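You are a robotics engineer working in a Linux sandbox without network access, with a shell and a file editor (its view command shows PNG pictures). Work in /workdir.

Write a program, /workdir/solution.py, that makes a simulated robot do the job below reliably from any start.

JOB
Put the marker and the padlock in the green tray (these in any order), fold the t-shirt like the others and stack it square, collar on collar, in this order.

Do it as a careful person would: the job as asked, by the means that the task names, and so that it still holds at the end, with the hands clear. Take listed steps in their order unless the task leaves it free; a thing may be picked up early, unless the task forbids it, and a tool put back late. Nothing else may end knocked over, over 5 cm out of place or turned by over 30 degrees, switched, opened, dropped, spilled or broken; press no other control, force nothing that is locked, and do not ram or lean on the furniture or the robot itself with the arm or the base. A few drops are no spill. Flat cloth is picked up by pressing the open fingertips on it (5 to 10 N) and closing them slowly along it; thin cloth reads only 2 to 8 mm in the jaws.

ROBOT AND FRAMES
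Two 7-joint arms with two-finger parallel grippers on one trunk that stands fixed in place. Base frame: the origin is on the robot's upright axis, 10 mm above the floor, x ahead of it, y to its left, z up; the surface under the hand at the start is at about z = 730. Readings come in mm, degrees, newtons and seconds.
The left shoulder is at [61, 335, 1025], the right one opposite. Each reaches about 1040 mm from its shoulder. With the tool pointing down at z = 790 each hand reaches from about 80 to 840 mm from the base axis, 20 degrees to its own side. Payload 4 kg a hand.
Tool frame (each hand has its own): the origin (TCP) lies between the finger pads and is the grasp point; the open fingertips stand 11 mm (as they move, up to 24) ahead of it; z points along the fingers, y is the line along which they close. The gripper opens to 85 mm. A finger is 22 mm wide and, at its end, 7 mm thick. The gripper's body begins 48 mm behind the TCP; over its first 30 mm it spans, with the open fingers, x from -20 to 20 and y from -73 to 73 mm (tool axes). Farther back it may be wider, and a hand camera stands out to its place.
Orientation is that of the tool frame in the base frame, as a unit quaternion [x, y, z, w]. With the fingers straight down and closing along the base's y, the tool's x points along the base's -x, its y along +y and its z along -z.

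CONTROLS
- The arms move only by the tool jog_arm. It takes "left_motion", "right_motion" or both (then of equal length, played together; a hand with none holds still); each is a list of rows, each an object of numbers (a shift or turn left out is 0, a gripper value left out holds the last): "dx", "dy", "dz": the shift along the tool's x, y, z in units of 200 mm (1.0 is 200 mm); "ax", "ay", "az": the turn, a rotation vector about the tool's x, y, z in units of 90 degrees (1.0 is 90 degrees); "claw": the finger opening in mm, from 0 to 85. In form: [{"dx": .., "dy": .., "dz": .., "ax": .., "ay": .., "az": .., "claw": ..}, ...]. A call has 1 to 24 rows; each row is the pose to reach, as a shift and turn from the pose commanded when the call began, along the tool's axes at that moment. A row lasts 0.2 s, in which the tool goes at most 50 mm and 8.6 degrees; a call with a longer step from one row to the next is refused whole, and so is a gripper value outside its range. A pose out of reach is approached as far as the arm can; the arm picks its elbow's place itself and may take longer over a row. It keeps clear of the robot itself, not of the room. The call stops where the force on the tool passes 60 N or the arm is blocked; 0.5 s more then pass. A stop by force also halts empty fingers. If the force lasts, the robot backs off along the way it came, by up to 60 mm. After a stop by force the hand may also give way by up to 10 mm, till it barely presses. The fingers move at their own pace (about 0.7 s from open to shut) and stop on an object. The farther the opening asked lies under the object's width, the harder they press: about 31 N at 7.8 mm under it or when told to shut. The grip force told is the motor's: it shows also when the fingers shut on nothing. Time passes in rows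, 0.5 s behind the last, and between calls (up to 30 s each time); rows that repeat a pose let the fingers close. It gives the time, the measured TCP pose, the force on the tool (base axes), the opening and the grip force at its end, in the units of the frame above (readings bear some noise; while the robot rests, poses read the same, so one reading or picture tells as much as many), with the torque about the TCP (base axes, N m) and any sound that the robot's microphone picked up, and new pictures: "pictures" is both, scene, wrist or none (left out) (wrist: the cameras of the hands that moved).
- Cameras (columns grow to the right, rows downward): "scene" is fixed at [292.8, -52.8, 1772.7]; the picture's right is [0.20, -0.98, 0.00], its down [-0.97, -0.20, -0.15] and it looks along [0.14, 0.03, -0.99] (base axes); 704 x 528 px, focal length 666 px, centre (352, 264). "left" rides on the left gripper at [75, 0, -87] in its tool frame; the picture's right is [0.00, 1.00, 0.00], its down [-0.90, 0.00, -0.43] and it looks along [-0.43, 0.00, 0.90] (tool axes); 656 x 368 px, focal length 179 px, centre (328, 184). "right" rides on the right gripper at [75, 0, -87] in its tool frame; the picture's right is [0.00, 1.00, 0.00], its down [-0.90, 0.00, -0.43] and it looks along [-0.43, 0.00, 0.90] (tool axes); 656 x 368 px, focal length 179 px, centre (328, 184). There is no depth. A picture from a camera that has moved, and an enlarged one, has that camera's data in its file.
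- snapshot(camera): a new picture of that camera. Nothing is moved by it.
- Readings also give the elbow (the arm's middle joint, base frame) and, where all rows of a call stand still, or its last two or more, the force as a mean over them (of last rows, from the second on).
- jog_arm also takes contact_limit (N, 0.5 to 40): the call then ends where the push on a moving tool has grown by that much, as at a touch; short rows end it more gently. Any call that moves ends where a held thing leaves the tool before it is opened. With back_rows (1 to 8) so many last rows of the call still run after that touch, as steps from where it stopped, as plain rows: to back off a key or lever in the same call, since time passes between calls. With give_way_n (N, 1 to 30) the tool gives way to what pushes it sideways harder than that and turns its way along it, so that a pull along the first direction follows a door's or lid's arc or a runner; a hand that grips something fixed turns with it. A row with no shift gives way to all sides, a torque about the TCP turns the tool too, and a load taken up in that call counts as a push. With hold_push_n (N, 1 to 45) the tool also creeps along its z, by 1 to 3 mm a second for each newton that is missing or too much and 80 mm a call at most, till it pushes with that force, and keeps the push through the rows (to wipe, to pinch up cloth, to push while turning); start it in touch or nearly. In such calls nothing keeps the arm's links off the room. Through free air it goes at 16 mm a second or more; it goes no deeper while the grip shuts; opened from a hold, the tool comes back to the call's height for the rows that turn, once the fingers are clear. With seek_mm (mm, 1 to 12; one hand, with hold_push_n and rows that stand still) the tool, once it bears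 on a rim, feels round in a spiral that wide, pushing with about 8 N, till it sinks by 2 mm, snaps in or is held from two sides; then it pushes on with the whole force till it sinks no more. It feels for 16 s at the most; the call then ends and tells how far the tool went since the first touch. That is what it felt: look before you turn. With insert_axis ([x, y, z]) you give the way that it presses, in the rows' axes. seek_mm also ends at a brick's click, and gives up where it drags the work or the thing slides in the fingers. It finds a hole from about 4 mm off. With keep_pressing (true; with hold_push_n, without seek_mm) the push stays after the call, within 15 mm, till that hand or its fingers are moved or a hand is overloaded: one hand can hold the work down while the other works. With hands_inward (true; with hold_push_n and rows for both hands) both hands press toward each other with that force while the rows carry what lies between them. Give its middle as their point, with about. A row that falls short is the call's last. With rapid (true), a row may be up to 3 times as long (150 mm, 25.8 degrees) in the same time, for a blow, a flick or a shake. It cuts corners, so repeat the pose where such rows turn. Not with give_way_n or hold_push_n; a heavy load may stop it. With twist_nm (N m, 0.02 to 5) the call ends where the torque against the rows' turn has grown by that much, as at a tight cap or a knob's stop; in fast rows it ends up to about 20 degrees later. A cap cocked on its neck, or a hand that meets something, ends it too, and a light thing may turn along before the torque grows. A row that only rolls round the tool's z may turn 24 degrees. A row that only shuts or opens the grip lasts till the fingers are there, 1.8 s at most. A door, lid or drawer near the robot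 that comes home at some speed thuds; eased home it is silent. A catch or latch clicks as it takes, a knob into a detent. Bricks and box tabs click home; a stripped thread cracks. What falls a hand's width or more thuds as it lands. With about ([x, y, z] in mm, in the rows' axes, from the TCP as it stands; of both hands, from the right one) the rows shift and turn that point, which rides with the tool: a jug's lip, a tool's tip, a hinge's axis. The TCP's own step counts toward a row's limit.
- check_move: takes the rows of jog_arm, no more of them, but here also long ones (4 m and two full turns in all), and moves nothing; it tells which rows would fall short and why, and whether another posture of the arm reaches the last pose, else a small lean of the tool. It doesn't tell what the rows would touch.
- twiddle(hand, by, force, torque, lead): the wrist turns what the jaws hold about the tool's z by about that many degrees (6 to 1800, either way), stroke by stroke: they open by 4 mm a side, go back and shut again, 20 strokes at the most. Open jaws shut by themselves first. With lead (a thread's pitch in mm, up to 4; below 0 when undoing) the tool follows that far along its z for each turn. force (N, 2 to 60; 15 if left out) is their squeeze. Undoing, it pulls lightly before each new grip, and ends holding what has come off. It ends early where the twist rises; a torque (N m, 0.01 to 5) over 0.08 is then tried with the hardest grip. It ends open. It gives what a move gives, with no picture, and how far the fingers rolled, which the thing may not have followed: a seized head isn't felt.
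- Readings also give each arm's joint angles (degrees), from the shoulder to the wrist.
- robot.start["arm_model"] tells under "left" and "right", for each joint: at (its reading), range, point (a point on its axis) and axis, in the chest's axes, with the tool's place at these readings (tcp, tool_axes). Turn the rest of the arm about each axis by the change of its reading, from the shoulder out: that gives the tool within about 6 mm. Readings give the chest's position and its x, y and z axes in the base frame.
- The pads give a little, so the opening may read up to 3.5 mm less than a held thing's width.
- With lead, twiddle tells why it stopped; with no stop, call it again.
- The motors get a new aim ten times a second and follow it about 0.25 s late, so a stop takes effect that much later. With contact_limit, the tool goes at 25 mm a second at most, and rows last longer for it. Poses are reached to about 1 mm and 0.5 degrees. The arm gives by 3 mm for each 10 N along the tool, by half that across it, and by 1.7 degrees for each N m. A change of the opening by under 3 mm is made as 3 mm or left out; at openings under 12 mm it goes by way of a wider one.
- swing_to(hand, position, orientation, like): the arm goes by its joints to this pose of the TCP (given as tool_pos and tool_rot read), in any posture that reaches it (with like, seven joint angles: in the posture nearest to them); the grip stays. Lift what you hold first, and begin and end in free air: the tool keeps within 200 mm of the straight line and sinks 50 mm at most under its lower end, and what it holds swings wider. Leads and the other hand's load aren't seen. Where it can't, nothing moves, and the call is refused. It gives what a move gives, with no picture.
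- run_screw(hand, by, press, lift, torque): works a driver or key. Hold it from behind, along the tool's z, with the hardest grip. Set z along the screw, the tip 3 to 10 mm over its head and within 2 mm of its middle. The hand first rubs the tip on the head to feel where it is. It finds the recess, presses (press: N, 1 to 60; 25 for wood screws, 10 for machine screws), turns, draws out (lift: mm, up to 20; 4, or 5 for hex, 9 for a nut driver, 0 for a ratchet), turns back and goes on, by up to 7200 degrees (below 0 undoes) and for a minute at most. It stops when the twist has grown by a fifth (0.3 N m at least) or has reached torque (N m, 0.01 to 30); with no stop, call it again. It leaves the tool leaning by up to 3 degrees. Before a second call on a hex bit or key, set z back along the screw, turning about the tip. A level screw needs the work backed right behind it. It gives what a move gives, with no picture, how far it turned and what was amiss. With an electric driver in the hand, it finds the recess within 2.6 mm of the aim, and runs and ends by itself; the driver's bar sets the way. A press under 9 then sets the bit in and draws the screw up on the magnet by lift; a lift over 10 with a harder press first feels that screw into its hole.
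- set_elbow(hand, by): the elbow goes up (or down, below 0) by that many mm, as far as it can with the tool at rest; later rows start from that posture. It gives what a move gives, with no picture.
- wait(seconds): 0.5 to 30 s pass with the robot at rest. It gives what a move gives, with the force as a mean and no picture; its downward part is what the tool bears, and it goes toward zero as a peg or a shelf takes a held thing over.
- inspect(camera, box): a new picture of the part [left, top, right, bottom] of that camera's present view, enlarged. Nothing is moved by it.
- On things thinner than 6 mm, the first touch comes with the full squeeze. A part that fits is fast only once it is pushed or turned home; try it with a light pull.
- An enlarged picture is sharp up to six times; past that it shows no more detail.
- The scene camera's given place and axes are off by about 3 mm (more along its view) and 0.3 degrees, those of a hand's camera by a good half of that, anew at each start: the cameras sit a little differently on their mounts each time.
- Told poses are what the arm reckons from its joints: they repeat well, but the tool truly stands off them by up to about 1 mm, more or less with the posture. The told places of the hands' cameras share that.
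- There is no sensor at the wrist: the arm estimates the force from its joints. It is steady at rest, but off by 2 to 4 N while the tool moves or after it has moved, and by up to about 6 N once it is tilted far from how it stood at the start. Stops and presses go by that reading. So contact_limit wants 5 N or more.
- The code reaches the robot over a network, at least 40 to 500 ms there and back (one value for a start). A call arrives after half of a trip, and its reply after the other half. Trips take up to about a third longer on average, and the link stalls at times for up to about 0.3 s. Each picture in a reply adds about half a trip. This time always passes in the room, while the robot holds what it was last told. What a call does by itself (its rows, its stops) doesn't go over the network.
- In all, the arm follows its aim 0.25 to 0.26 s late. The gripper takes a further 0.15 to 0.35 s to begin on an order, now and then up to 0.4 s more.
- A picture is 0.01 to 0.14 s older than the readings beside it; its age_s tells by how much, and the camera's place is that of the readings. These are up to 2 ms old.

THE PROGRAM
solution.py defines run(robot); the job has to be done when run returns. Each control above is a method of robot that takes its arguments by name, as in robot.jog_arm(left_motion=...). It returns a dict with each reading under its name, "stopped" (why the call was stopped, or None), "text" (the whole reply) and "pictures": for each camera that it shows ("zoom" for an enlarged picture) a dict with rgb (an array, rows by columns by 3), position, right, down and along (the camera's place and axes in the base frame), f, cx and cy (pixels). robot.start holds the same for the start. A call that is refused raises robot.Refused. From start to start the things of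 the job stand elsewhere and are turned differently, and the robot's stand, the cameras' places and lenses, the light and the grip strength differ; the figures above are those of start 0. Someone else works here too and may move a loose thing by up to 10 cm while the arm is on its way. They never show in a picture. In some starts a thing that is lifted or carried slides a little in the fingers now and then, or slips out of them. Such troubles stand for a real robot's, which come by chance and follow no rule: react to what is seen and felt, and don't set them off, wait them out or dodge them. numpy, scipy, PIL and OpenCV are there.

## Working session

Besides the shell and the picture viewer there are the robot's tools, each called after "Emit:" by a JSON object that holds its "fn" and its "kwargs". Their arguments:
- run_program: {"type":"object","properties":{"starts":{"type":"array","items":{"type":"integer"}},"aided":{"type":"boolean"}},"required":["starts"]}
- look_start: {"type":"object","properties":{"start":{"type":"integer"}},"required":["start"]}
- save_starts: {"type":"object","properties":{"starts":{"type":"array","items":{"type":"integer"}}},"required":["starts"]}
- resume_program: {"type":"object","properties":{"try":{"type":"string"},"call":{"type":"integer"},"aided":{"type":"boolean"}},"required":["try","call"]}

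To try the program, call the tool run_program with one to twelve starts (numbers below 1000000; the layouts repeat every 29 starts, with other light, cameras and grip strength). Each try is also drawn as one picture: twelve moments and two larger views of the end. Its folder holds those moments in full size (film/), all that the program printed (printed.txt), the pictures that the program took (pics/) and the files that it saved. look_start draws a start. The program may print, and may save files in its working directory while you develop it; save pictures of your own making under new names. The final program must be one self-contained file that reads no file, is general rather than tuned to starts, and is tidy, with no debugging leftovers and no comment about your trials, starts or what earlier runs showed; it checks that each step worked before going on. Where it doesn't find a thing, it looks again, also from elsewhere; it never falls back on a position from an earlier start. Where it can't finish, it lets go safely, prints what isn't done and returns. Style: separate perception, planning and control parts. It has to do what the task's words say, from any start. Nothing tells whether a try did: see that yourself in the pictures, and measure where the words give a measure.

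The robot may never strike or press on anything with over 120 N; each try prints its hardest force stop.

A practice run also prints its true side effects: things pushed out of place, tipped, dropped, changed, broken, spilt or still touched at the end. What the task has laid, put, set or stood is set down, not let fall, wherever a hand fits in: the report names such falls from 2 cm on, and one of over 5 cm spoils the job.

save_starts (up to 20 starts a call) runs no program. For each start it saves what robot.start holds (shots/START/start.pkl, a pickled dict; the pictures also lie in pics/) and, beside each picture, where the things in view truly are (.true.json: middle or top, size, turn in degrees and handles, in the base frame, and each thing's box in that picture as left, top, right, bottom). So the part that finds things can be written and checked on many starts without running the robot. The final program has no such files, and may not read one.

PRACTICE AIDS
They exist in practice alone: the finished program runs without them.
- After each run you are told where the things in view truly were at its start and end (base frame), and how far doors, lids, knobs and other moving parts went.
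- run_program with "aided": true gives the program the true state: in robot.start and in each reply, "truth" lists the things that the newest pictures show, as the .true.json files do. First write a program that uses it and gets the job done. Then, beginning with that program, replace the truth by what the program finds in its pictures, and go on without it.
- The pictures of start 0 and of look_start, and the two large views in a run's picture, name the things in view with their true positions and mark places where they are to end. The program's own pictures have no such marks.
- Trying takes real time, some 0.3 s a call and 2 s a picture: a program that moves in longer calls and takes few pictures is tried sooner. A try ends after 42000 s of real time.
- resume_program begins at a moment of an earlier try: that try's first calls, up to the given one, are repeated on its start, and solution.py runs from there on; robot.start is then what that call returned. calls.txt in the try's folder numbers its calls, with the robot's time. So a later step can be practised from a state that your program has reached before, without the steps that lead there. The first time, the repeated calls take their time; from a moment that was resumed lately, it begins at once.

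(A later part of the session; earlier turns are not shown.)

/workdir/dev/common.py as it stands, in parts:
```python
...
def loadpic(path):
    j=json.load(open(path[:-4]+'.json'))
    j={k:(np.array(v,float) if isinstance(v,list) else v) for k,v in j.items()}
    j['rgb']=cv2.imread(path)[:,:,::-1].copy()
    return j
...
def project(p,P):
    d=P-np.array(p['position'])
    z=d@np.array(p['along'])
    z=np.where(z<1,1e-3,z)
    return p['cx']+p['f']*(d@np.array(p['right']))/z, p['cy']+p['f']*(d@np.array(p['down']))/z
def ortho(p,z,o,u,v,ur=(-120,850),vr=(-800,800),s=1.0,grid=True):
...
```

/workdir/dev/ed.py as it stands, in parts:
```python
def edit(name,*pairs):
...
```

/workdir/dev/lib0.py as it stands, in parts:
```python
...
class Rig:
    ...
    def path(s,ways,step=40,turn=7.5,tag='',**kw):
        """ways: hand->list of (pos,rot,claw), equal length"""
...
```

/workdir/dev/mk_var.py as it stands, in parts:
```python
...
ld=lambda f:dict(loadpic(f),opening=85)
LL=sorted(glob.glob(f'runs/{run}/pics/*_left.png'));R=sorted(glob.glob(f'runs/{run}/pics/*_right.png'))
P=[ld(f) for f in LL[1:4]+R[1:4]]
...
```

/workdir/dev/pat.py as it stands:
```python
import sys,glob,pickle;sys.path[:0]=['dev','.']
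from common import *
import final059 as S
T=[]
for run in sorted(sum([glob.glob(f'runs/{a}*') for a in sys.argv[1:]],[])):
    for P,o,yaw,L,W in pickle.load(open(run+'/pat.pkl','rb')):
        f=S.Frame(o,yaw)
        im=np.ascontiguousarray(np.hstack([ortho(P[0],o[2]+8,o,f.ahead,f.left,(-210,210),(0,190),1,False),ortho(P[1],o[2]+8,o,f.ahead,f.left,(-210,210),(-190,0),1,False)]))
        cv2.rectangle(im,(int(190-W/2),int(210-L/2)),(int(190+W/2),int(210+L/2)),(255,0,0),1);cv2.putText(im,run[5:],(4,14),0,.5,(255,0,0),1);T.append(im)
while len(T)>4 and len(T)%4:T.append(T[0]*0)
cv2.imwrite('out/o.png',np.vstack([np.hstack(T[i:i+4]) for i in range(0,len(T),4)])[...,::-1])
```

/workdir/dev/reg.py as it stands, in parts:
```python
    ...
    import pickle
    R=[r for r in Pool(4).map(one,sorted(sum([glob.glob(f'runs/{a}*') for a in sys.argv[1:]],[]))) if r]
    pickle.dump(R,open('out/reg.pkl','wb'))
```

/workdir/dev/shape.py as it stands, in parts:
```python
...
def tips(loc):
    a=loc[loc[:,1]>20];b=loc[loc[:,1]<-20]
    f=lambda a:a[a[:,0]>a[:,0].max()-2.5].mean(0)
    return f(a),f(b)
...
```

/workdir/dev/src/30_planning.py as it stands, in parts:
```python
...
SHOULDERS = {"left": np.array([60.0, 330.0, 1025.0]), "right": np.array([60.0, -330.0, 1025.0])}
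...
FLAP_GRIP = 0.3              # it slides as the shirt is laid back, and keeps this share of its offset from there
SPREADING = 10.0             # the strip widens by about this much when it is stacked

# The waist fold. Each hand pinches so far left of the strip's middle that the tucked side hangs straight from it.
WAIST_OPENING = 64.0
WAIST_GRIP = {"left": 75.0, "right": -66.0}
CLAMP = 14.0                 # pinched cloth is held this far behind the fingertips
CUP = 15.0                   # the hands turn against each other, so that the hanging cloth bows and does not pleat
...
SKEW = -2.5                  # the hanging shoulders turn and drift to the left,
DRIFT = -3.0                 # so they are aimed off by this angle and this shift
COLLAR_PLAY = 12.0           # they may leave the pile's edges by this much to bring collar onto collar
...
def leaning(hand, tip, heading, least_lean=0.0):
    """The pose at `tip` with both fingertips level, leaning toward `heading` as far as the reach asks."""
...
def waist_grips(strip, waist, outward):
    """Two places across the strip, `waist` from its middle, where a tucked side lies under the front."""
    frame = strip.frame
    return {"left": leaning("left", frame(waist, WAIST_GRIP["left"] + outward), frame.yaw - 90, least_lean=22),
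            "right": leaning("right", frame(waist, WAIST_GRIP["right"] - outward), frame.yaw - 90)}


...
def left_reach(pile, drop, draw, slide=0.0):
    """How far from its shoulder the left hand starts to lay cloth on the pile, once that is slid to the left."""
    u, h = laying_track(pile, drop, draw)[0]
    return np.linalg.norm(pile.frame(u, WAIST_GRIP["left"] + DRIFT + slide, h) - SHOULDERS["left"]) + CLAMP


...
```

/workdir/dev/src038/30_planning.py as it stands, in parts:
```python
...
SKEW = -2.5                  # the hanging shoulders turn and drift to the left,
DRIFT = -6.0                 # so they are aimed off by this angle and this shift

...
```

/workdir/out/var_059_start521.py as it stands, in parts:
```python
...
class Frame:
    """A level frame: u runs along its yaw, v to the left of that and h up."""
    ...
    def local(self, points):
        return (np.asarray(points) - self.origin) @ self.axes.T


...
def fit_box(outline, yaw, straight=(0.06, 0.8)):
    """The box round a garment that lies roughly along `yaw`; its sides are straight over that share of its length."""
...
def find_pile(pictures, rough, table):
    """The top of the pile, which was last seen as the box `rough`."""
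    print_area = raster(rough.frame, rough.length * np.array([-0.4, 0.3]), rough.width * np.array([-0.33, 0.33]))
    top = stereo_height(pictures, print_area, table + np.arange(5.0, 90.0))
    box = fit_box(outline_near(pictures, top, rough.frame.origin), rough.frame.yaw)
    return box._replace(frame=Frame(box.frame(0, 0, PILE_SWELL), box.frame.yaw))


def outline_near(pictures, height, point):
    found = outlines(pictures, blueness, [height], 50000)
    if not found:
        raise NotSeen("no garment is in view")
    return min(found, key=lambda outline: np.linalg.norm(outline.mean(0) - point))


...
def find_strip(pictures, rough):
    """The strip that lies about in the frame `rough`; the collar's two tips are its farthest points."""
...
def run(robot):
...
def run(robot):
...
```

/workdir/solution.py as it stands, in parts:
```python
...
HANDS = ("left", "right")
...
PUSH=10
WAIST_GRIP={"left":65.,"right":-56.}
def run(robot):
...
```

Emit:
{"fn": "resume_program", "kwargs": {"try": "057_start513", "call": 74}}

```text
start 513: the program ran to its end; ended at 203 s after 12 calls; force stops 0; side effects: wj pile was pushed out of place; picture: runs/068_start513/film.png
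truly, at the start (base frame, mm): marker middle [336.0, 228.0, 743.0], turned -22.0 degrees; finds top [488.0, 278.0, 738.0], turned -92.0 degrees; padlock middle [347.0, 387.0, 742.0], turned -110.0 degrees; blue t-shirt middle [607.0, -117.0, 736.0], its own corners (two of the hem, then the upper outer ends) [[230.0, -351.0, 736.0], [250.0, 146.0, 736.0], [804.0, 237.0, 735.0], [774.0, -487.0, 735.0]], the middle of its top edge [920.0, -130.0, 736.0], 100% lying open; green tray middle [488.0, 278.0, 749.0], turned -92.0 degrees
truly, at the end (base frame, mm): marker middle [464.0, 270.0, 748.0], turned -92.0 degrees; finds top [488.0, 278.0, 738.0], turned -92.0 degrees; padlock middle [506.0, 318.0, 746.0], turned 178.0 degrees; blue t-shirt middle [378.0, -466.0, 791.0], its own corners (two of the hem, then the upper outer ends) [[479.0, -468.0, 779.0], [525.0, -482.0, 784.0], [438.0, -414.0, 815.0], [465.0, -482.0, 797.0]], the middle of its top edge [549.0, -470.0, 775.0], 25% lying open; folded blue t-shirt middle [386.0, -465.0, 763.0], turned -90.0 degrees; folded blue t-shirt middle [401.0, -464.0, 743.0], turned -92.0 degrees; green tray middle [488.0, 278.0, 749.0], turned -92.0 degrees
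[5.9, 8.2] [5.9, 8.2] [5.9, 8.2] over L 0 R 5
```

```bash
cd /workdir && cp out/var_057_start521.py solution.py
```

```text
(no output)
```

Emit:
{"fn": "resume_program", "kwargs": {"try": "057_start521", "call": 74}}

```text
start 521: the program ran to its end; ended at 194 s after 12 calls; force stops 0; side effects: wj pile was pushed out of place; picture: runs/069_start521/film.png
truly, at the start (base frame, mm): marker middle [400.0, 103.0, 751.0], turned -12.0 degrees; finds top [564.0, 202.0, 745.0], turned -93.0 degrees; padlock middle [444.0, 210.0, 749.0], turned -18.0 degrees; blue t-shirt middle [680.0, -194.0, 744.0], its own corners (two of the hem, then the upper outer ends) [[300.0, -424.0, 743.0], [325.0, 73.0, 743.0], [880.0, 158.0, 743.0], [843.0, -565.0, 743.0]], the middle of its top edge [992.0, -210.0, 743.0], 100% lying open; green tray middle [564.0, 202.0, 756.0], turned -93.0 degrees
truly, at the end (base frame, mm): marker middle [543.0, 193.0, 755.0], turned -93.0 degrees; finds top [565.0, 202.0, 745.0], turned -93.0 degrees; padlock middle [583.0, 240.0, 753.0], turned -3.0 degrees; blue t-shirt middle [448.0, -431.0, 796.0], its own corners (two of the hem, then the upper outer ends) [[568.0, -412.0, 788.0], [604.0, -482.0, 797.0], [523.0, -392.0, 818.0], [540.0, -448.0, 791.0]], the middle of its top edge [622.0, -434.0, 782.0], 27% lying open; folded blue t-shirt middle [457.0, -429.0, 771.0], turned -89.0 degrees; folded blue t-shirt middle [472.0, -429.0, 751.0], turned -91.0 degrees; green tray middle [565.0, 202.0, 756.0], turned -93.0 degrees
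[6.7, 8.1] [6.3, 8.1] [6.3, 8.1] over L 0 R 6
```

```bash
cd /workdir && cp out/var_058_start534.py solution.py
```

```text
(no output)
```

Emit:
{"fn": "resume_program", "kwargs": {"try": "058_start534", "call": 74}}

```text
start 534: the program ran to its end; ended at 200 s after 12 calls; force stops 0; side effects: wj pile was pushed out of place; picture: runs/070_start534/film.png
truly, at the start (base frame, mm): marker middle [387.0, 86.0, 757.0], turned -10.0 degrees; finds top [530.0, 196.0, 752.0], turned -86.0 degrees; padlock middle [394.0, 204.0, 756.0], turned 47.0 degrees; blue t-shirt middle [692.0, -183.0, 750.0], its own corners (two of the hem, then the upper outer ends) [[342.0, -457.0, 749.0], [308.0, 40.0, 749.0], [849.0, 190.0, 749.0], [898.0, -532.0, 749.0]], the middle of its top edge [1004.0, -162.0, 749.0], 100% lying open; green tray middle [530.0, 196.0, 763.0], turned -86.0 degrees
truly, at the end (base frame, mm): marker middle [503.0, 185.0, 762.0], turned -86.0 degrees; finds top [529.0, 196.0, 752.0], turned -86.0 degrees; padlock middle [539.0, 238.0, 760.0], turned 4.0 degrees; blue t-shirt middle [492.0, -449.0, 802.0], its own corners (two of the hem, then the upper outer ends) [[614.0, -415.0, 798.0], [634.0, -496.0, 799.0], [558.0, -386.0, 818.0], [578.0, -514.0, 798.0]], the middle of its top edge [663.0, -419.0, 789.0], 25% lying open; folded blue t-shirt middle [504.0, -447.0, 777.0], turned -83.0 degrees; folded blue t-shirt middle [518.0, -445.0, 757.0], turned -85.0 degrees; green tray middle [529.0, 196.0, 763.0], turned -86.0 degrees
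[7.6, 7.6] [7.6, 7.6] [7.2, 7.6] over L 2 R -0
```

```bash
cd /workdir && python dev/pat.py 067 068 069 070
```

```text
(no output)
```

View /workdir/out/o.png

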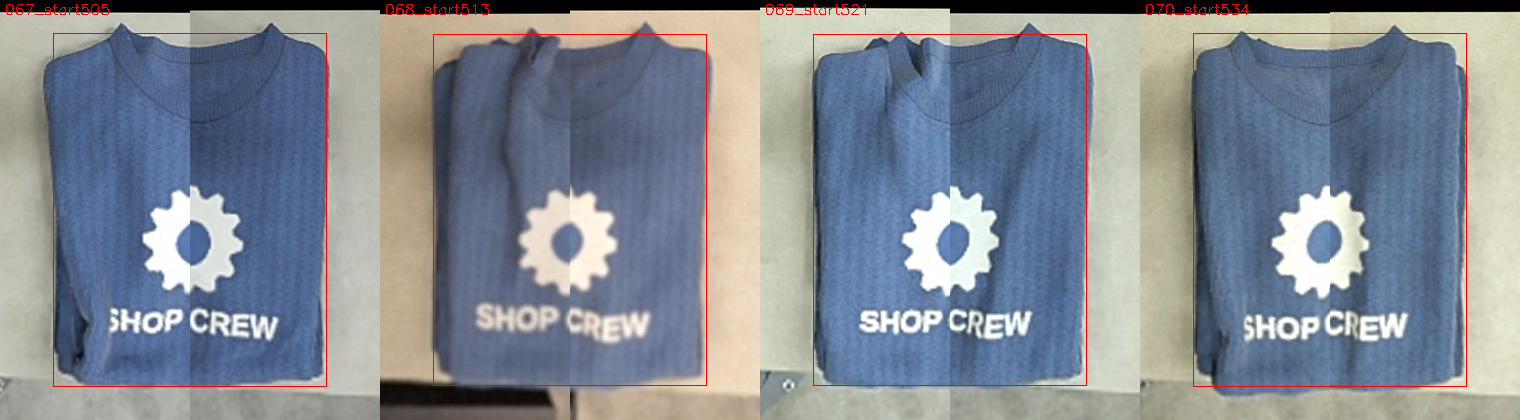

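```bash
cd /workdir && python dev/mk_var.py 059_start529 'WAIST_GRIP={"left":65.,"right":-56.}' && cp solution.py out/var_059_start529.py && sed -i 's/^WAIST_GRIP={"left":65.,"right":-56.}/WAIST_GRIP={"left":75.,"right":-55.};DRIFT=-6./' out/var_*.py && cp out/var_059_start529.py solution.py
```

```text
resume at 75 750.5
```

Emit:
{"fn": "resume_program", "kwargs": {"try": "059_start529", "call": 75}}

```text
start 529: the program ran to its end; ended at 194 s after 12 calls; force stops 0; side effects: wj pile was pushed out of place; picture: runs/071_start529/film.png
truly, at the start (base frame, mm): marker middle [364.0, 250.0, 757.0], turned 7.0 degrees; finds top [531.0, 302.0, 751.0], turned -86.0 degrees; padlock middle [400.0, 337.0, 755.0], turned 138.0 degrees; blue t-shirt middle [691.0, -78.0, 749.0], its own corners (two of the hem, then the upper outer ends) [[341.0, -350.0, 749.0], [308.0, 146.0, 749.0], [849.0, 295.0, 749.0], [897.0, -427.0, 748.0]], the middle of its top edge [1004.0, -57.0, 749.0], 100% lying open; green tray middle [531.0, 302.0, 762.0], turned -86.0 degrees
truly, at the end (base frame, mm): marker middle [507.0, 294.0, 761.0], turned -86.0 degrees; finds top [531.0, 303.0, 751.0], turned -86.0 degrees; padlock middle [542.0, 350.0, 759.0], turned -176.0 degrees; blue t-shirt middle [509.0, -425.0, 801.0], its own corners (two of the hem, then the upper outer ends) [[652.0, -372.0, 790.0], [684.0, -475.0, 791.0], [575.0, -384.0, 819.0], [616.0, -437.0, 807.0]], the middle of its top edge [680.0, -412.0, 788.0], 26% lying open; folded blue t-shirt middle [511.0, -433.0, 776.0], turned -85.0 degrees; folded blue t-shirt middle [527.0, -434.0, 756.0], turned -87.0 degrees; green tray middle [531.0, 303.0, 762.0], turned -86.0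 degrees
[6.6, 6.2] [6.6, 6.2] [6.2, 6.2] over L 22 R 1
```

```bash
cd /workdir && cp out/var_059_start505.py solution.py
```

```text
(no output)
```

Emit:
{"fn": "resume_program", "kwargs": {"try": "059_start505", "call": 74}}

```text
start 505: the program ran to its end; ended at 209 s after 12 calls; force stops 0; side effects: wj pile was pushed out of place; picture: runs/072_start505/film.png
truly, at the start (base frame, mm): marker middle [387.0, 86.0, 743.0], turned -10.0 degrees; finds top [530.0, 196.0, 738.0], turned -86.0 degrees; padlock middle [394.0, 204.0, 742.0], turned 47.0 degrees; blue t-shirt middle [692.0, -183.0, 736.0], its own corners (two of the hem, then the upper outer ends) [[342.0, -457.0, 735.0], [308.0, 40.0, 735.0], [849.0, 190.0, 735.0], [898.0, -532.0, 735.0]], the middle of its top edge [1004.0, -162.0, 735.0], 100% lying open; green tray middle [530.0, 196.0, 749.0], turned -86.0 degrees
truly, at the end (base frame, mm): marker middle [510.0, 187.0, 747.0], turned -86.0 degrees; finds top [531.0, 196.0, 738.0], turned -86.0 degrees; padlock middle [546.0, 235.0, 746.0], turned 4.0 degrees; blue t-shirt middle [499.0, -452.0, 787.0], its own corners (two of the hem, then the upper outer ends) [[625.0, -410.0, 788.0], [658.0, -481.0, 779.0], [564.0, -403.0, 807.0], [590.0, -416.0, 798.0]], the middle of its top edge [672.0, -443.0, 774.0], 26% lying open; folded blue t-shirt middle [504.0, -455.0, 763.0], turned -83.0 degrees; folded blue t-shirt middle [519.0, -454.0, 743.0], turned -85.0 degrees; green tray middle [531.0, 196.0, 749.0], turned -86.0 degrees
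[8.2, 7.9] [7.9, 7.6] [7.9, 7.6] over L 5 R 2
```

```bash
cd /workdir && cp out/var_057_start513.py solution.py
```

```text
(no output)
```

Emit:
{"fn": "resume_program", "kwargs": {"try": "057_start513", "call": 74}}

```text
start 513: the program ran to its end; ended at 197 s after 12 calls; force stops 0; side effects: wj pile was pushed out of place; picture: runs/073_start513/film.png
truly, at the start (base frame, mm): marker middle [336.0, 228.0, 743.0], turned -22.0 degrees; finds top [488.0, 278.0, 738.0], turned -92.0 degrees; padlock middle [347.0, 387.0, 742.0], turned -110.0 degrees; blue t-shirt middle [607.0, -117.0, 736.0], its own corners (two of the hem, then the upper outer ends) [[230.0, -351.0, 736.0], [250.0, 146.0, 736.0], [804.0, 237.0, 735.0], [774.0, -487.0, 735.0]], the middle of its top edge [920.0, -130.0, 736.0], 100% lying open; green tray middle [488.0, 278.0, 749.0], turned -92.0 degrees
truly, at the end (base frame, mm): marker middle [464.0, 270.0, 748.0], turned -92.0 degrees; finds top [488.0, 278.0, 738.0], turned -92.0 degrees; padlock middle [506.0, 318.0, 746.0], turned 178.0 degrees; blue t-shirt middle [378.0, -463.0, 788.0], its own corners (two of the hem, then the upper outer ends) [[482.0, -437.0, 787.0], [520.0, -492.0, 781.0], [440.0, -432.0, 806.0], [471.0, -521.0, 792.0]], the middle of its top edge [550.0, -477.0, 775.0], 27% lying open; folded blue t-shirt middle [386.0, -465.0, 763.0], turned -90.0 degrees; folded blue t-shirt middle [401.0, -464.0, 743.0], turned -92.0 degrees; green tray middle [488.0, 278.0, 749.0], turned -92.0 degrees
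[6.2, 6.2] [5.9, 6.2] [5.9, 6.2] over L 2 R 9
```

```bash
cd /workdir && cp out/var_057_start521.py solution.py
```

```text
(no output)
```

Emit:
{"fn": "resume_program", "kwargs": {"try": "057_start521", "call": 74}}

```text
start 521: the program ran to its end; ended at 194 s after 12 calls; force stops 0; side effects: wj pile was pushed out of place; picture: runs/074_start521/film.png
truly, at the start (base frame, mm): marker middle [400.0, 103.0, 751.0], turned -12.0 degrees; finds top [564.0, 202.0, 745.0], turned -93.0 degrees; padlock middle [444.0, 210.0, 749.0], turned -18.0 degrees; blue t-shirt middle [680.0, -194.0, 744.0], its own corners (two of the hem, then the upper outer ends) [[300.0, -424.0, 743.0], [325.0, 73.0, 743.0], [880.0, 158.0, 743.0], [843.0, -565.0, 743.0]], the middle of its top edge [992.0, -210.0, 743.0], 100% lying open; green tray middle [564.0, 202.0, 756.0], turned -93.0 degrees
truly, at the end (base frame, mm): marker middle [543.0, 193.0, 755.0], turned -93.0 degrees; finds top [565.0, 202.0, 745.0], turned -93.0 degrees; padlock middle [583.0, 240.0, 753.0], turned -3.0 degrees; blue t-shirt middle [452.0, -428.0, 795.0], its own corners (two of the hem, then the upper outer ends) [[585.0, -400.0, 790.0], [610.0, -493.0, 787.0], [531.0, -411.0, 805.0], [550.0, -456.0, 792.0]], the middle of its top edge [626.0, -430.0, 782.0], 27% lying open; folded blue t-shirt middle [457.0, -429.0, 771.0], turned -89.0 degrees; folded blue t-shirt middle [472.0, -429.0, 751.0], turned -91.0 degrees; green tray middle [565.0, 202.0, 756.0], turned -93.0 degrees
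[7.0, 7.8] [7.0, 7.8] [6.7, 7.8] over L 14 R 2
```

```bash
cd /workdir && python dev/pat.py 071 072 073 074
```

```text
(no output)
```

View /workdir/out/o.png

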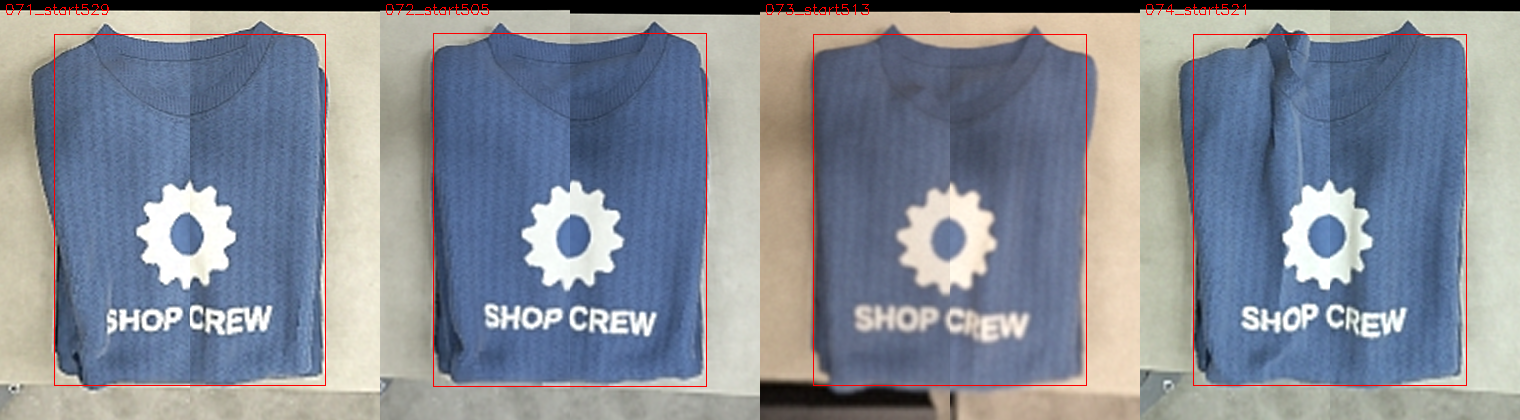

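```bash
cd /workdir && python - <<'E'
import sys;sys.path.insert(0,'dev')
from ed import edit
edit('30_planning.py',
("# The waist fold. Each hand pinches so far left of the strip's middle that the tucked side hangs straight from it.","# The waist fold. The hands pinch this share of the width left of the middle, so that the tucked sides hang straight."),
('WAIST_GRIP = {"left": 75.0, "right": -66.0}\n',''),
('WAIST_OPENING = 64.0\n','WAIST_GRIP = {"left": 0.29, "right": -0.22}\nWAIST_OPENING = 64.0\n'),
('DRIFT = -3.0 ','DRIFT = -6.0 '),
('''    frame = strip.frame
    return {"left": leaning("left", frame(waist, WAIST_GRIP["left"] + outward), frame.yaw - 90, least_lean=22),
            "right": leaning("right", frame(waist, WAIST_GRIP["right"] - outward), frame.yaw - 90)}''',
'''    frame = strip.frame
    left, right = (WAIST_GRIP[hand] * strip.width for hand in HANDS)
    return {"left": leaning("left", frame(waist, left + outward), frame.yaw - 90, least_lean=22),
            "right": leaning("right", frame(waist, right - outward), frame.yaw - 90)}'''),
('''    return np.linalg.norm(pile.frame(u, WAIST_GRIP["left"] + DRIFT + slide, h) - SHOULDERS["left"]) + CLAMP''',
'''    v = WAIST_GRIP["left"] * pile.width + DRIFT + slide
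    return np.linalg.norm(pile.frame(u, v, h) - SHOULDERS["left"]) + CLAMP'''))
E
python dev/final.py && cp solution.py dev/final075.py
```

```text
undefined set()
unused {None, '__init__', '__call__', 'run', '_'}
1193 lines; long: []
```

Emit:
{"fn": "run_program", "kwargs": {"starts": [536,537,538,539,540,541,542,543,544,545,546,547]}}

```text
start 536: the program ran to its end; ended at 210 s after 97 calls; force stops 0; side effects: none; picture: runs/075_start536/film.png
truly, at the start (base frame, mm): marker middle [323.0, 224.0, 755.0], turned 7.0 degrees; finds top [474.0, 264.0, 750.0], turned -90.0 degrees; padlock middle [301.0, 327.0, 754.0], turned -73.0 degrees; blue t-shirt middle [606.0, -127.0, 748.0], its own corners (two of the hem, then the upper outer ends) [[237.0, -373.0, 747.0], [240.0, 125.0, 747.0], [791.0, 234.0, 747.0], [785.0, -490.0, 747.0]], the middle of its top edge [919.0, -129.0, 747.0], 100% lying open; green tray middle [474.0, 264.0, 761.0], turned -90.0 degrees
truly, at the end (base frame, mm): marker middle [454.0, 257.0, 759.0], turned -90.0 degrees; finds top [475.0, 265.0, 750.0], turned -91.0 degrees; padlock middle [494.0, 308.0, 758.0], turned 180.0 degrees; blue t-shirt middle [398.0, -570.0, 798.0], its own corners (two of the hem, then the upper outer ends) [[566.0, -524.0, 786.0], [562.0, -627.0, 790.0], [473.0, -522.0, 802.0], [478.0, -604.0, 791.0]], the middle of its top edge [570.0, -544.0, 786.0], 26% lying open; folded blue t-shirt middle [403.0, -565.0, 775.0], turned -88.0 degrees; folded blue t-shirt middle [418.0, -562.0, 755.0], turned -89.0 degrees; green tray middle [475.0, 265.0, 761.0], turned -91.0 degrees

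start 537: the program ran to its end; ended at 230 s after 104 calls; force stops 0; side effects: none; picture: runs/075_start537/film.png
truly, at the start (base frame, mm): marker middle [319.0, 109.0, 751.0], turned 14.0 degrees; finds top [495.0, 196.0, 745.0], turned -90.0 degrees; padlock middle [355.0, 235.0, 749.0], turned -97.0 degrees; blue t-shirt middle [631.0, -194.0, 743.0], its own corners (two of the hem, then the upper outer ends) [[264.0, -443.0, 743.0], [263.0, 54.0, 743.0], [812.0, 169.0, 743.0], [814.0, -555.0, 742.0]], the middle of its top edge [944.0, -193.0, 743.0], 100% lying open; green tray middle [495.0, 196.0, 756.0], turned -90.0 degrees
truly, at the end (base frame, mm): marker middle [523.0, 185.0, 755.0], turned -94.0 degrees; finds top [495.0, 196.0, 745.0], turned -90.0 degrees; padlock middle [479.0, 235.0, 753.0], turned 180.0 degrees; blue t-shirt middle [431.0, -631.0, 795.0], its own corners (two of the hem, then the upper outer ends) [[576.0, -593.0, 782.0], [593.0, -681.0, 787.0], [512.0, -593.0, 804.0], [521.0, -654.0, 792.0]], the middle of its top edge [608.0, -624.0, 782.0], 26% lying open; green tray middle [495.0, 196.0, 756.0], turned -90.0 degrees; folded blue t-shirt middle [436.0, -631.0, 771.0], turned -87.0 degrees; folded blue t-shirt middle [451.0, -628.0, 750.0], turned -89.0 degrees
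Trying again: the fingers did not come down beside the padlock.

start 538: the program ran to its end; ended at 229 s after 97 calls; force stops 0; side effects: none; picture: runs/075_start538/film.png
truly, at the start (base frame, mm): marker middle [352.0, 183.0, 749.0], turned 27.0 degrees; finds top [504.0, 232.0, 744.0], turned -83.0 degrees; padlock middle [318.0, 302.0, 748.0], turned -59.0 degrees; blue t-shirt middle [683.0, -140.0, 742.0], its own corners (two of the hem, then the upper outer ends) [[347.0, -430.0, 742.0], [290.0, 64.0, 742.0], [822.0, 241.0, 741.0], [906.0, -478.0, 741.0]], the middle of its top edge [994.0, -104.0, 742.0], 100% lying open; green tray middle [504.0, 232.0, 755.0], turned -83.0 degrees
truly, at the end (base frame, mm): marker middle [476.0, 221.0, 754.0], turned -84.0 degrees; finds top [504.0, 232.0, 744.0], turned -83.0 degrees; padlock middle [513.0, 275.0, 752.0], turned -174.0 degrees; blue t-shirt middle [529.0, -630.0, 794.0], its own corners (two of the hem, then the upper outer ends) [[652.0, -611.0, 781.0], [707.0, -681.0, 783.0], [594.0, -563.0, 809.0], [615.0, -653.0, 789.0]], the middle of its top edge [699.0, -596.0, 781.0], 26% lying open; green tray middle [504.0, 232.0, 755.0], turned -83.0 degrees; folded blue t-shirt middle [538.0, -621.0, 769.0], turned -80.0 degrees

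start 539: the program ran to its end; ended at 234 s after 97 calls; force stops 0; side effects: none; picture: runs/075_start539/film.png
truly, at the start (base frame, mm): marker middle [328.0, 239.0, 742.0], turned 13.0 degrees; finds top [493.0, 263.0, 736.0], turned -91.0 degrees; padlock middle [359.0, 375.0, 740.0], turned -24.0 degrees; blue t-shirt middle [625.0, -128.0, 735.0], its own corners (two of the hem, then the upper outer ends) [[255.0, -374.0, 734.0], [260.0, 124.0, 734.0], [810.0, 232.0, 734.0], [803.0, -492.0, 734.0]], the middle of its top edge [938.0, -131.0, 734.0], 100% lying open; green tray middle [493.0, 263.0, 747.0], turned -91.0 degrees
truly, at the end (base frame, mm): marker middle [469.0, 249.0, 746.0], turned -90.0 degrees; finds top [493.0, 263.0, 736.0], turned -91.0 degrees; padlock middle [508.0, 304.0, 744.0], turned 0.0 degrees; blue t-shirt middle [408.0, -568.0, 787.0], its own corners (two of the hem, then the upper outer ends) [[575.0, -518.0, 775.0], [542.0, -633.0, 781.0], [484.0, -514.0, 798.0], [482.0, -589.0, 781.0]], the middle of its top edge [581.0, -555.0, 773.0], 25% lying open; folded blue t-shirt middle [415.0, -567.0, 762.0], turned -88.0 degrees; folded blue t-shirt middle [430.0, -565.0, 742.0], turned -90.0 degrees; green tray middle [493.0, 263.0, 747.0], turned -91.0 degrees

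start 540: the program ran to its end; ended at 213 s after 97 calls; force stops 0; side effects: none; picture: runs/075_start540/film.png
truly, at the start (base frame, mm): marker middle [376.0, 141.0, 741.0], turned -8.0 degrees; finds top [575.0, 166.0, 735.0], turned -95.0 degrees; padlock middle [433.0, 232.0, 739.0], turned 7.0 degrees; blue t-shirt middle [673.0, -235.0, 734.0], its own corners (two of the hem, then the upper outer ends) [[285.0, -448.0, 733.0], [331.0, 47.0, 733.0], [888.0, 109.0, 733.0], [821.0, -612.0, 733.0]], the middle of its top edge [985.0, -264.0, 733.0], 100% lying open; green tray middle [575.0, 166.0, 746.0], turned -95.0 degrees
truly, at the end (base frame, mm): marker middle [551.0, 159.0, 745.0], turned -96.0 degrees; finds top [575.0, 166.0, 735.0], turned -95.0 degrees; padlock middle [593.0, 204.0, 743.0], turned -6.0 degrees; blue t-shirt middle [435.0, -669.0, 785.0], its own corners (two of the hem, then the upper outer ends) [[565.0, -658.0, 778.0], [592.0, -736.0, 775.0], [519.0, -644.0, 803.0], [515.0, -714.0, 786.0]], the middle of its top edge [606.0, -677.0, 772.0], 26% lying open; green tray middle [575.0, 166.0, 746.0], turned -95.0 degrees; folded blue t-shirt middle [437.0, -673.0, 761.0], turned -92.0 degrees

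start 541: the program ran to its end; ended at 217 s after 97 calls; force stops 0; side effects: none; picture: runs/075_start541/film.png
truly, at the start (base frame, mm): marker middle [318.0, 107.0, 757.0], turned 1.0 degrees; finds top [492.0, 190.0, 752.0], turned -86.0 degrees; padlock middle [294.0, 210.0, 756.0], turned 17.0 degrees; blue t-shirt middle [654.0, -190.0, 750.0], its own corners (two of the hem, then the upper outer ends) [[304.0, -463.0, 749.0], [270.0, 33.0, 749.0], [811.0, 184.0, 749.0], [860.0, -538.0, 749.0]], the middle of its top edge [966.0, -168.0, 749.0], 100% lying open; green tray middle [492.0, 190.0, 763.0], turned -86.0 degrees
truly, at the end (base frame, mm): marker middle [465.0, 178.0, 761.0], turned -87.0 degrees; finds top [491.0, 190.0, 752.0], turned -86.0 degrees; padlock middle [502.0, 232.0, 760.0], turned 4.0 degrees; blue t-shirt middle [486.0, -645.0, 800.0], its own corners (two of the hem, then the upper outer ends) [[637.0, -595.0, 791.0], [651.0, -690.0, 792.0], [556.0, -592.0, 808.0], [572.0, -665.0, 792.0]], the middle of its top edge [659.0, -617.0, 788.0], 26% lying open; green tray middle [491.0, 190.0, 763.0], turned -86.0 degrees; folded blue t-shirt middle [491.0, -644.0, 777.0], turned -84.0 degrees; folded blue t-shirt middle [506.0, -640.0, 757.0], turned -85.0 degrees

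start 542: the program ran to its end; ended at 208 s after 97 calls; force stops 0; side effects: none; picture: runs/075_start542/film.png
truly, at the start (base frame, mm): marker middle [336.0, 228.0, 755.0], turned -22.0 degrees; finds top [488.0, 278.0, 750.0], turned -92.0 degrees; padlock middle [347.0, 387.0, 754.0], turned -110.0 degrees; blue t-shirt middle [607.0, -117.0, 748.0], its own corners (two of the hem, then the upper outer ends) [[230.0, -351.0, 747.0], [250.0, 146.0, 747.0], [804.0, 237.0, 747.0], [774.0, -487.0, 747.0]], the middle of its top edge [920.0, -130.0, 747.0], 100% lying open; green tray middle [488.0, 278.0, 761.0], turned -92.0 degrees
truly, at the end (base frame, mm): marker middle [461.0, 267.0, 759.0], turned -93.0 degrees; finds top [488.0, 278.0, 750.0], turned -92.0 degrees; padlock middle [502.0, 322.0, 758.0], turned 177.0 degrees; blue t-shirt middle [381.0, -553.0, 799.0], its own corners (two of the hem, then the upper outer ends) [[525.0, -527.0, 796.0], [531.0, -627.0, 791.0], [451.0, -505.0, 809.0], [463.0, -631.0, 804.0]], the middle of its top edge [555.0, -541.0, 786.0], 25% lying open; folded blue t-shirt middle [388.0, -549.0, 775.0], turned -90.0 degrees; folded blue t-shirt middle [404.0, -547.0, 755.0], turned -92.0 degrees; green tray middle [488.0, 278.0, 761.0], turned -92.0 degrees

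start 543: the program ran to its end; ended at 206 s after 97 calls; force stops 0; side effects: none; picture: runs/075_start543/film.png
truly, at the start (base frame, mm): marker middle [278.0, 177.0, 755.0], turned 10.0 degrees; finds top [469.0, 234.0, 749.0], turned -91.0 degrees; padlock middle [280.0, 377.0, 753.0], turned 170.0 degrees; blue t-shirt middle [595.0, -159.0, 748.0], its own corners (two of the hem, then the upper outer ends) [[221.0, -399.0, 747.0], [233.0, 99.0, 747.0], [785.0, 199.0, 747.0], [768.0, -525.0, 747.0]], the middle of its top edge [908.0, -166.0, 747.0], 100% lying open; green tray middle [469.0, 234.0, 760.0], turned -91.0 degrees
truly, at the end (base frame, mm): marker middle [444.0, 222.0, 759.0], turned -91.0 degrees; finds top [469.0, 234.0, 749.0], turned -91.0 degrees; padlock middle [484.0, 273.0, 757.0], turned 179.0 degrees; blue t-shirt middle [379.0, -588.0, 800.0], its own corners (two of the hem, then the upper outer ends) [[525.0, -565.0, 786.0], [519.0, -603.0, 795.0], [445.0, -535.0, 811.0], [460.0, -622.0, 797.0]], the middle of its top edge [554.0, -577.0, 786.0], 25% lying open; folded blue t-shirt middle [385.0, -589.0, 775.0], turned -88.0 degrees; green tray middle [469.0, 234.0, 760.0], turned -91.0 degrees; folded blue t-shirt middle [400.0, -586.0, 755.0], turned -90.0 degrees

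start 544: the program ran to its end; ended at 232 s after 97 calls; force stops 0; side effects: none; picture: runs/075_start544/film.png
truly, at the start (base frame, mm): marker middle [377.0, 92.0, 744.0], turned 17.0 degrees; finds top [552.0, 132.0, 739.0], turned -94.0 degrees; padlock middle [407.0, 262.0, 743.0], turned 20.0 degrees; blue t-shirt middle [658.0, -267.0, 737.0], its own corners (two of the hem, then the upper outer ends) [[273.0, -488.0, 736.0], [310.0, 8.0, 736.0], [866.0, 80.0, 736.0], [813.0, -642.0, 736.0]], the middle of its top edge [970.0, -290.0, 736.0], 100% lying open; green tray middle [552.0, 132.0, 750.0], turned -94.0 degrees
truly, at the end (base frame, mm): marker middle [528.0, 125.0, 748.0], turned -94.0 degrees; finds top [552.0, 132.0, 739.0], turned -94.0 degrees; padlock middle [571.0, 170.0, 747.0], turned -4.0 degrees; blue t-shirt middle [428.0, -689.0, 786.0], its own corners (two of the hem, then the upper outer ends) [[583.0, -670.0, 781.0], [575.0, -736.0, 783.0], [505.0, -641.0, 794.0], [508.0, -718.0, 783.0]], the middle of its top edge [606.0, -689.0, 775.0], 26% lying open; green tray middle [552.0, 132.0, 750.0], turned -94.0 degrees; folded blue t-shirt middle [435.0, -688.0, 764.0], turned -91.0 degrees

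start 545: the program ran to its end; ended at 220 s after 97 calls; force stops 0; side effects: none; picture: runs/075_start545/film.png
truly, at the start (base frame, mm): marker middle [306.0, 391.0, 752.0], turned 48.0 degrees; finds top [519.0, 281.0, 746.0], turned -86.0 degrees; padlock middle [400.0, 233.0, 750.0], turned -106.0 degrees; blue t-shirt middle [679.0, -99.0, 745.0], its own corners (two of the hem, then the upper outer ends) [[328.0, -371.0, 744.0], [296.0, 125.0, 744.0], [838.0, 274.0, 744.0], [884.0, -449.0, 744.0]], the middle of its top edge [991.0, -79.0, 744.0], 100% lying open; green tray middle [519.0, 281.0, 757.0], turned -86.0 degrees
truly, at the end (base frame, mm): marker middle [492.0, 294.0, 756.0], turned 93.0 degrees; finds top [519.0, 281.0, 746.0], turned -86.0 degrees; padlock middle [534.0, 245.0, 754.0], turned -176.0 degrees; blue t-shirt middle [499.0, -544.0, 795.0], its own corners (two of the hem, then the upper outer ends) [[624.0, -514.0, 797.0], [646.0, -558.0, 790.0], [571.0, -488.0, 803.0], [583.0, -587.0, 790.0]], the middle of its top edge [671.0, -502.0, 783.0], 26% lying open; folded blue t-shirt middle [510.0, -542.0, 772.0], turned -83.0 degrees; folded blue t-shirt middle [524.0, -538.0, 751.0], turned -84.0 degrees; green tray middle [519.0, 281.0, 757.0], turned -86.0 degrees

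start 546: the program ran to its end; ended at 250 s after 97 calls; force stops 0; side effects: none; picture: runs/075_start546/film.png
truly, at the start (base frame, mm): marker middle [443.0, 327.0, 741.0], turned -138.0 degrees; finds top [562.0, 257.0, 736.0], turned -95.0 degrees; padlock middle [343.0, 341.0, 740.0], turned -38.0 degrees; blue t-shirt middle [661.0, -143.0, 734.0], its own corners (two of the hem, then the upper outer ends) [[273.0, -358.0, 734.0], [318.0, 138.0, 734.0], [875.0, 201.0, 733.0], [810.0, -520.0, 733.0]], the middle of its top edge [973.0, -172.0, 734.0], 100% lying open; green tray middle [562.0, 257.0, 747.0], turned -95.0 degrees
truly, at the end (base frame, mm): marker middle [537.0, 268.0, 745.0], turned -95.0 degrees; finds top [562.0, 257.0, 736.0], turned -95.0 degrees; padlock middle [571.0, 211.0, 744.0], turned -5.0 degrees; blue t-shirt middle [419.0, -558.0, 785.0], its own corners (two of the hem, then the upper outer ends) [[547.0, -546.0, 781.0], [579.0, -652.0, 776.0], [498.0, -531.0, 803.0], [515.0, -605.0, 789.0]], the middle of its top edge [590.0, -564.0, 773.0], 26% lying open; folded blue t-shirt middle [423.0, -563.0, 761.0], turned -93.0 degrees; folded blue t-shirt middle [439.0, -561.0, 741.0], turned -94.0 degrees; green tray middle [562.0, 257.0, 747.0], turned -95.0 degrees

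start 547: the program ran to its end; ended at 206 s after 97 calls; force stops 0; side effects: none; picture: runs/075_start547/film.png
truly, at the start (base frame, mm): marker middle [520.0, 277.0, 741.0], turned 140.0 degrees; finds top [624.0, 110.0, 736.0], turned -95.0 degrees; padlock middle [477.0, 64.0, 740.0], turned -129.0 degrees; blue t-shirt middle [722.0, -291.0, 734.0], its own corners (two of the hem, then the upper outer ends) [[333.0, -504.0, 734.0], [380.0, -9.0, 734.0], [937.0, 52.0, 733.0], [869.0, -669.0, 733.0]], the middle of its top edge [1034.0, -321.0, 734.0], 100% lying open; green tray middle [624.0, 110.0, 747.0], turned -95.0 degrees
truly, at the end (base frame, mm): marker middle [591.0, 122.0, 745.0], turned 85.0 degrees; finds top [623.0, 110.0, 736.0], turned -95.0 degrees; padlock middle [630.0, 64.0, 744.0], turned 175.0 degrees; blue t-shirt middle [480.0, -704.0, 785.0], its own corners (two of the hem, then the upper outer ends) [[616.0, -695.0, 787.0], [638.0, -786.0, 777.0], [562.0, -672.0, 798.0], [557.0, -715.0, 782.0]], the middle of its top edge [654.0, -707.0, 773.0], 27% lying open; green tray middle [623.0, 110.0, 747.0], turned -95.0 degrees
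```

```bash
cd /workdir && cat > dev/fin4.py <<'E'
import sys,glob;sys.path[:0]=['dev','.']
from common import *
import final075 as S
from multiprocessing import Pool
def one(run):
    cv2.setNumThreads(1)
    LL=sorted(glob.glob(run+'/pics/*_left.png'));L=LL[-1];R=sorted(glob.glob(run+'/pics/*_right.png'))
    ld=lambda f:dict(loadpic(f),opening=85)
    bf=[f for f in R if f<L];before=[ld(f) for f in bf[-2:]];after=[ld(f) for f in R if f>L][:2];sp=[ld(LL[-2]),ld(bf[-3])]
    p=before[1];o=p['position'];d=p['along']-0.5*p['down'];c=o+d*(775-o[2])/d[2]
    pile=S.find_pile(before,S.fit_box(S.outline_near(before,775,c),0),735);tab=pile.frame.origin[2]-43;f=pile.frame;o=f.origin
    c=(sp[0]['position']+sp[1]['position'])/2;c[2]=tab+5
    strip=S.find_strip(sp,S.Frame(c,-4))
    l=f.local(S.outline_near(after,o[2]+8,o));L,W=pile.length,pile.width
    u,v,_=l.T;tips=[v[s&(u>u[s].max()-2)].mean() for s in(v>0,v<0)]
    im=np.ascontiguousarray(np.hstack([ortho(after[0],o[2]+8,o,f.ahead,f.left,(-210,210),(0,190),1,False),ortho(after[1],o[2]+8,o,f.ahead,f.left,(-210,210),(-190,0),1,False)]))
    cv2.rectangle(im,(int(190-W/2),int(210-L/2)),(int(190+W/2),int(210+L/2)),(255,0,0),1);cv2.putText(im,run[5:],(4,14),0,.5,(255,0,0),1)
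    return '%s strip w %.0f collar %3.0f pyaw %2.0f | over L %2.0f R %2.0f far %2.0f | collar %3.0f span %3.0f'%(run[-3:],strip.width,strip.collar,f.yaw,v.max()-W/2,-v.min()-W/2,u.max()-L/2,np.mean(tips),tips[0]-tips[1]),im
R=Pool(4).map(one,sorted(sum([glob.glob(f'runs/{a}*') for a in sys.argv[1:]],[])))
print('\n'.join(r[0] for r in R));T=[r[1] for r in R]
while len(T)>4 and len(T)%4:T.append(T[0]*0)
cv2.imwrite('out/o.png',np.vstack([np.hstack(T[i:i+4]) for i in range(0,len(T),4)])[...,::-1])
E
python dev/fin4.py 075 | tail -14
```

```text
536 strip w 256 collar  12 pyaw  2 | over L  2 R  5 far 12 | collar  16 span 152
537 strip w 258 collar  -4 pyaw  2 | over L  3 R -0 far 10 | collar  -0 span 147
538 strip w 248 collar  -1 pyaw  9 | over L  1 R 11 far  8 | collar   1 span 149
539 strip w 248 collar   5 pyaw  2 | over L  1 R  2 far  8 | collar   8 span 152
540 strip w 259 collar  -8 pyaw -2 | over L 19 R  1 far 10 | collar   2 span 149
541 strip w 256 collar  -2 pyaw  6 | over L  4 R  7 far 14 | collar  11 span 153
542 strip w 248 collar   9 pyaw -0 | over L  1 R  5 far 10 | collar   7 span 154
543 strip w 254 collar  -2 pyaw  2 | over L  2 R -0 far 12 | collar   8 span 151
544 strip w 256 collar   4 pyaw -1 | over L  1 R  2 far 12 | collar   2 span 154
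545 strip w 249 collar   3 pyaw  8 | over L  6 R  0 far  8 | collar  21 span 152
546 strip w 256 collar  -7 pyaw -3 | over L 18 R  0 far 12 | collar   8 span 150
547 strip w 270 collar -10 pyaw -3 | over L 13 R  0 far  6 | collar   8 span 151
```

View /workdir/out/o.png

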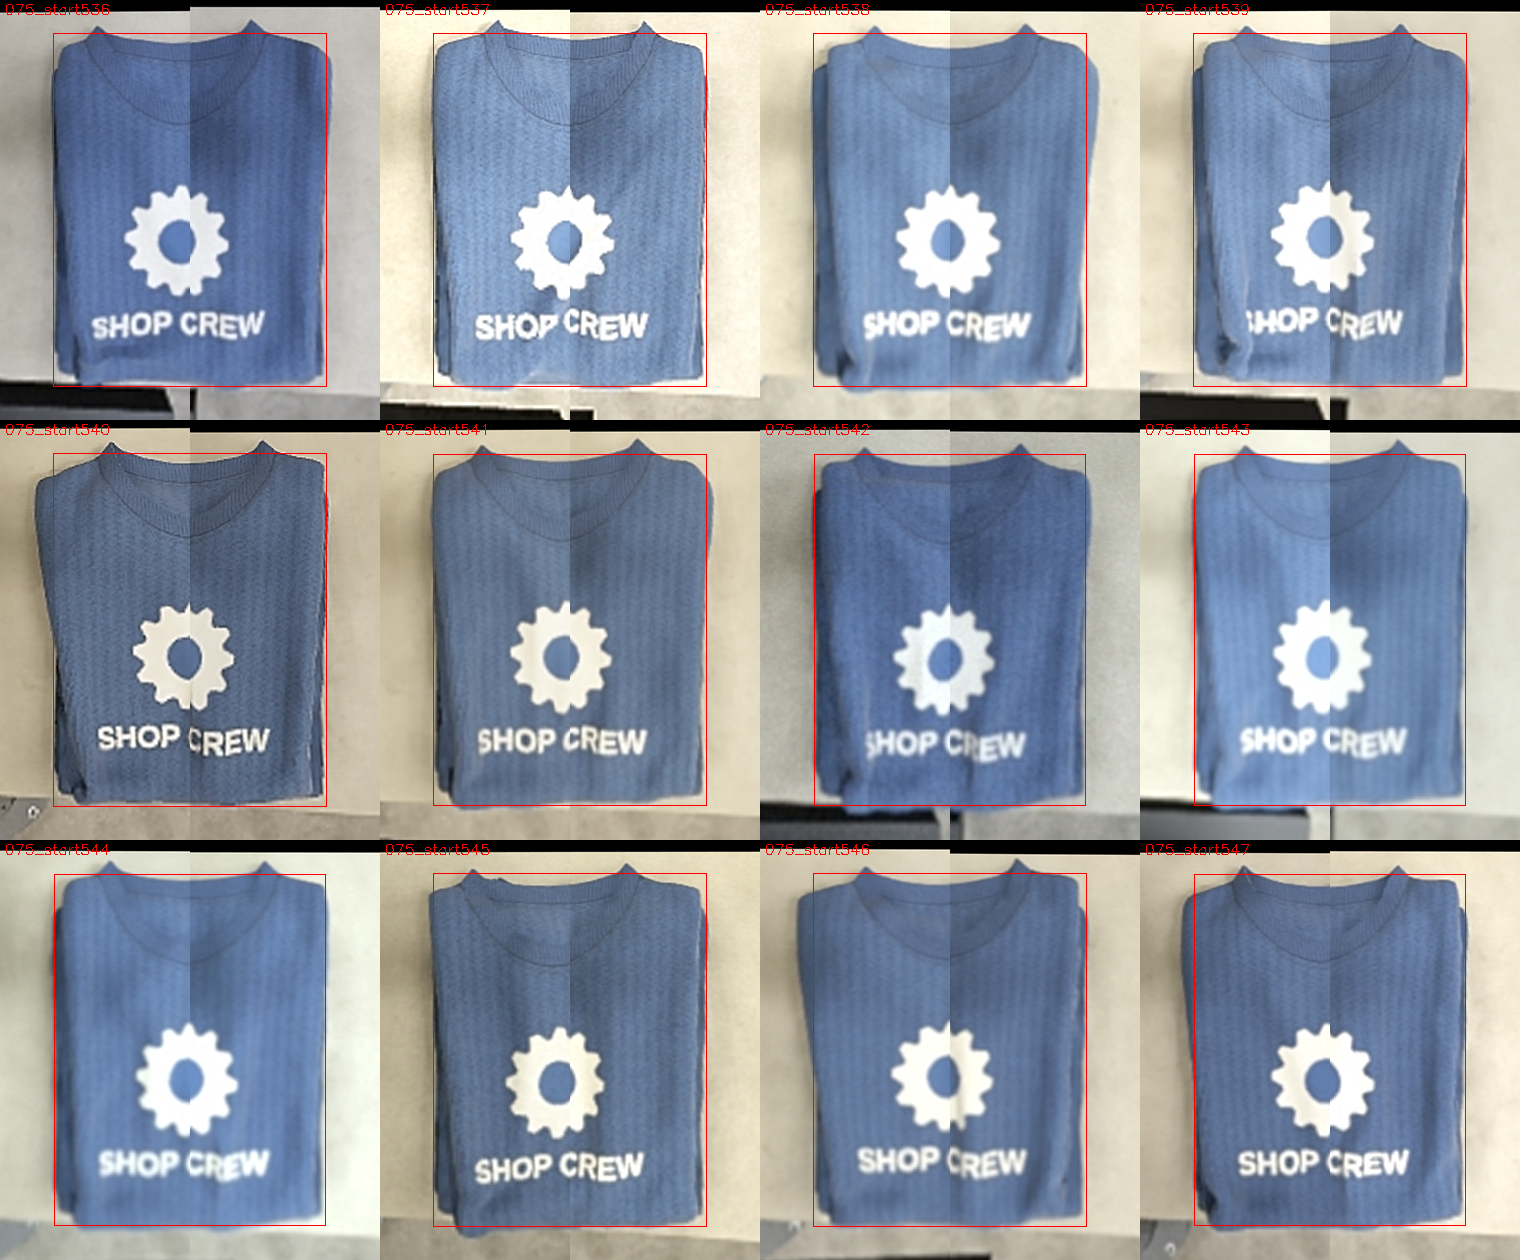

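```bash
cd /workdir && python - <<'E'
import sys;sys.path.insert(0,'dev')
from ed import edit
edit('30_planning.py',('DRIFT = -6.0 ','DRIFT = -9.0 '),('SPREADING = 10.0 ','SPREADING = 8.0  '))
E
python dev/final.py && cp solution.py dev/final076.py
```

```text
undefined set()
unused {None, '_', '__init__', '__call__', 'run'}
1193 lines; long: []
```

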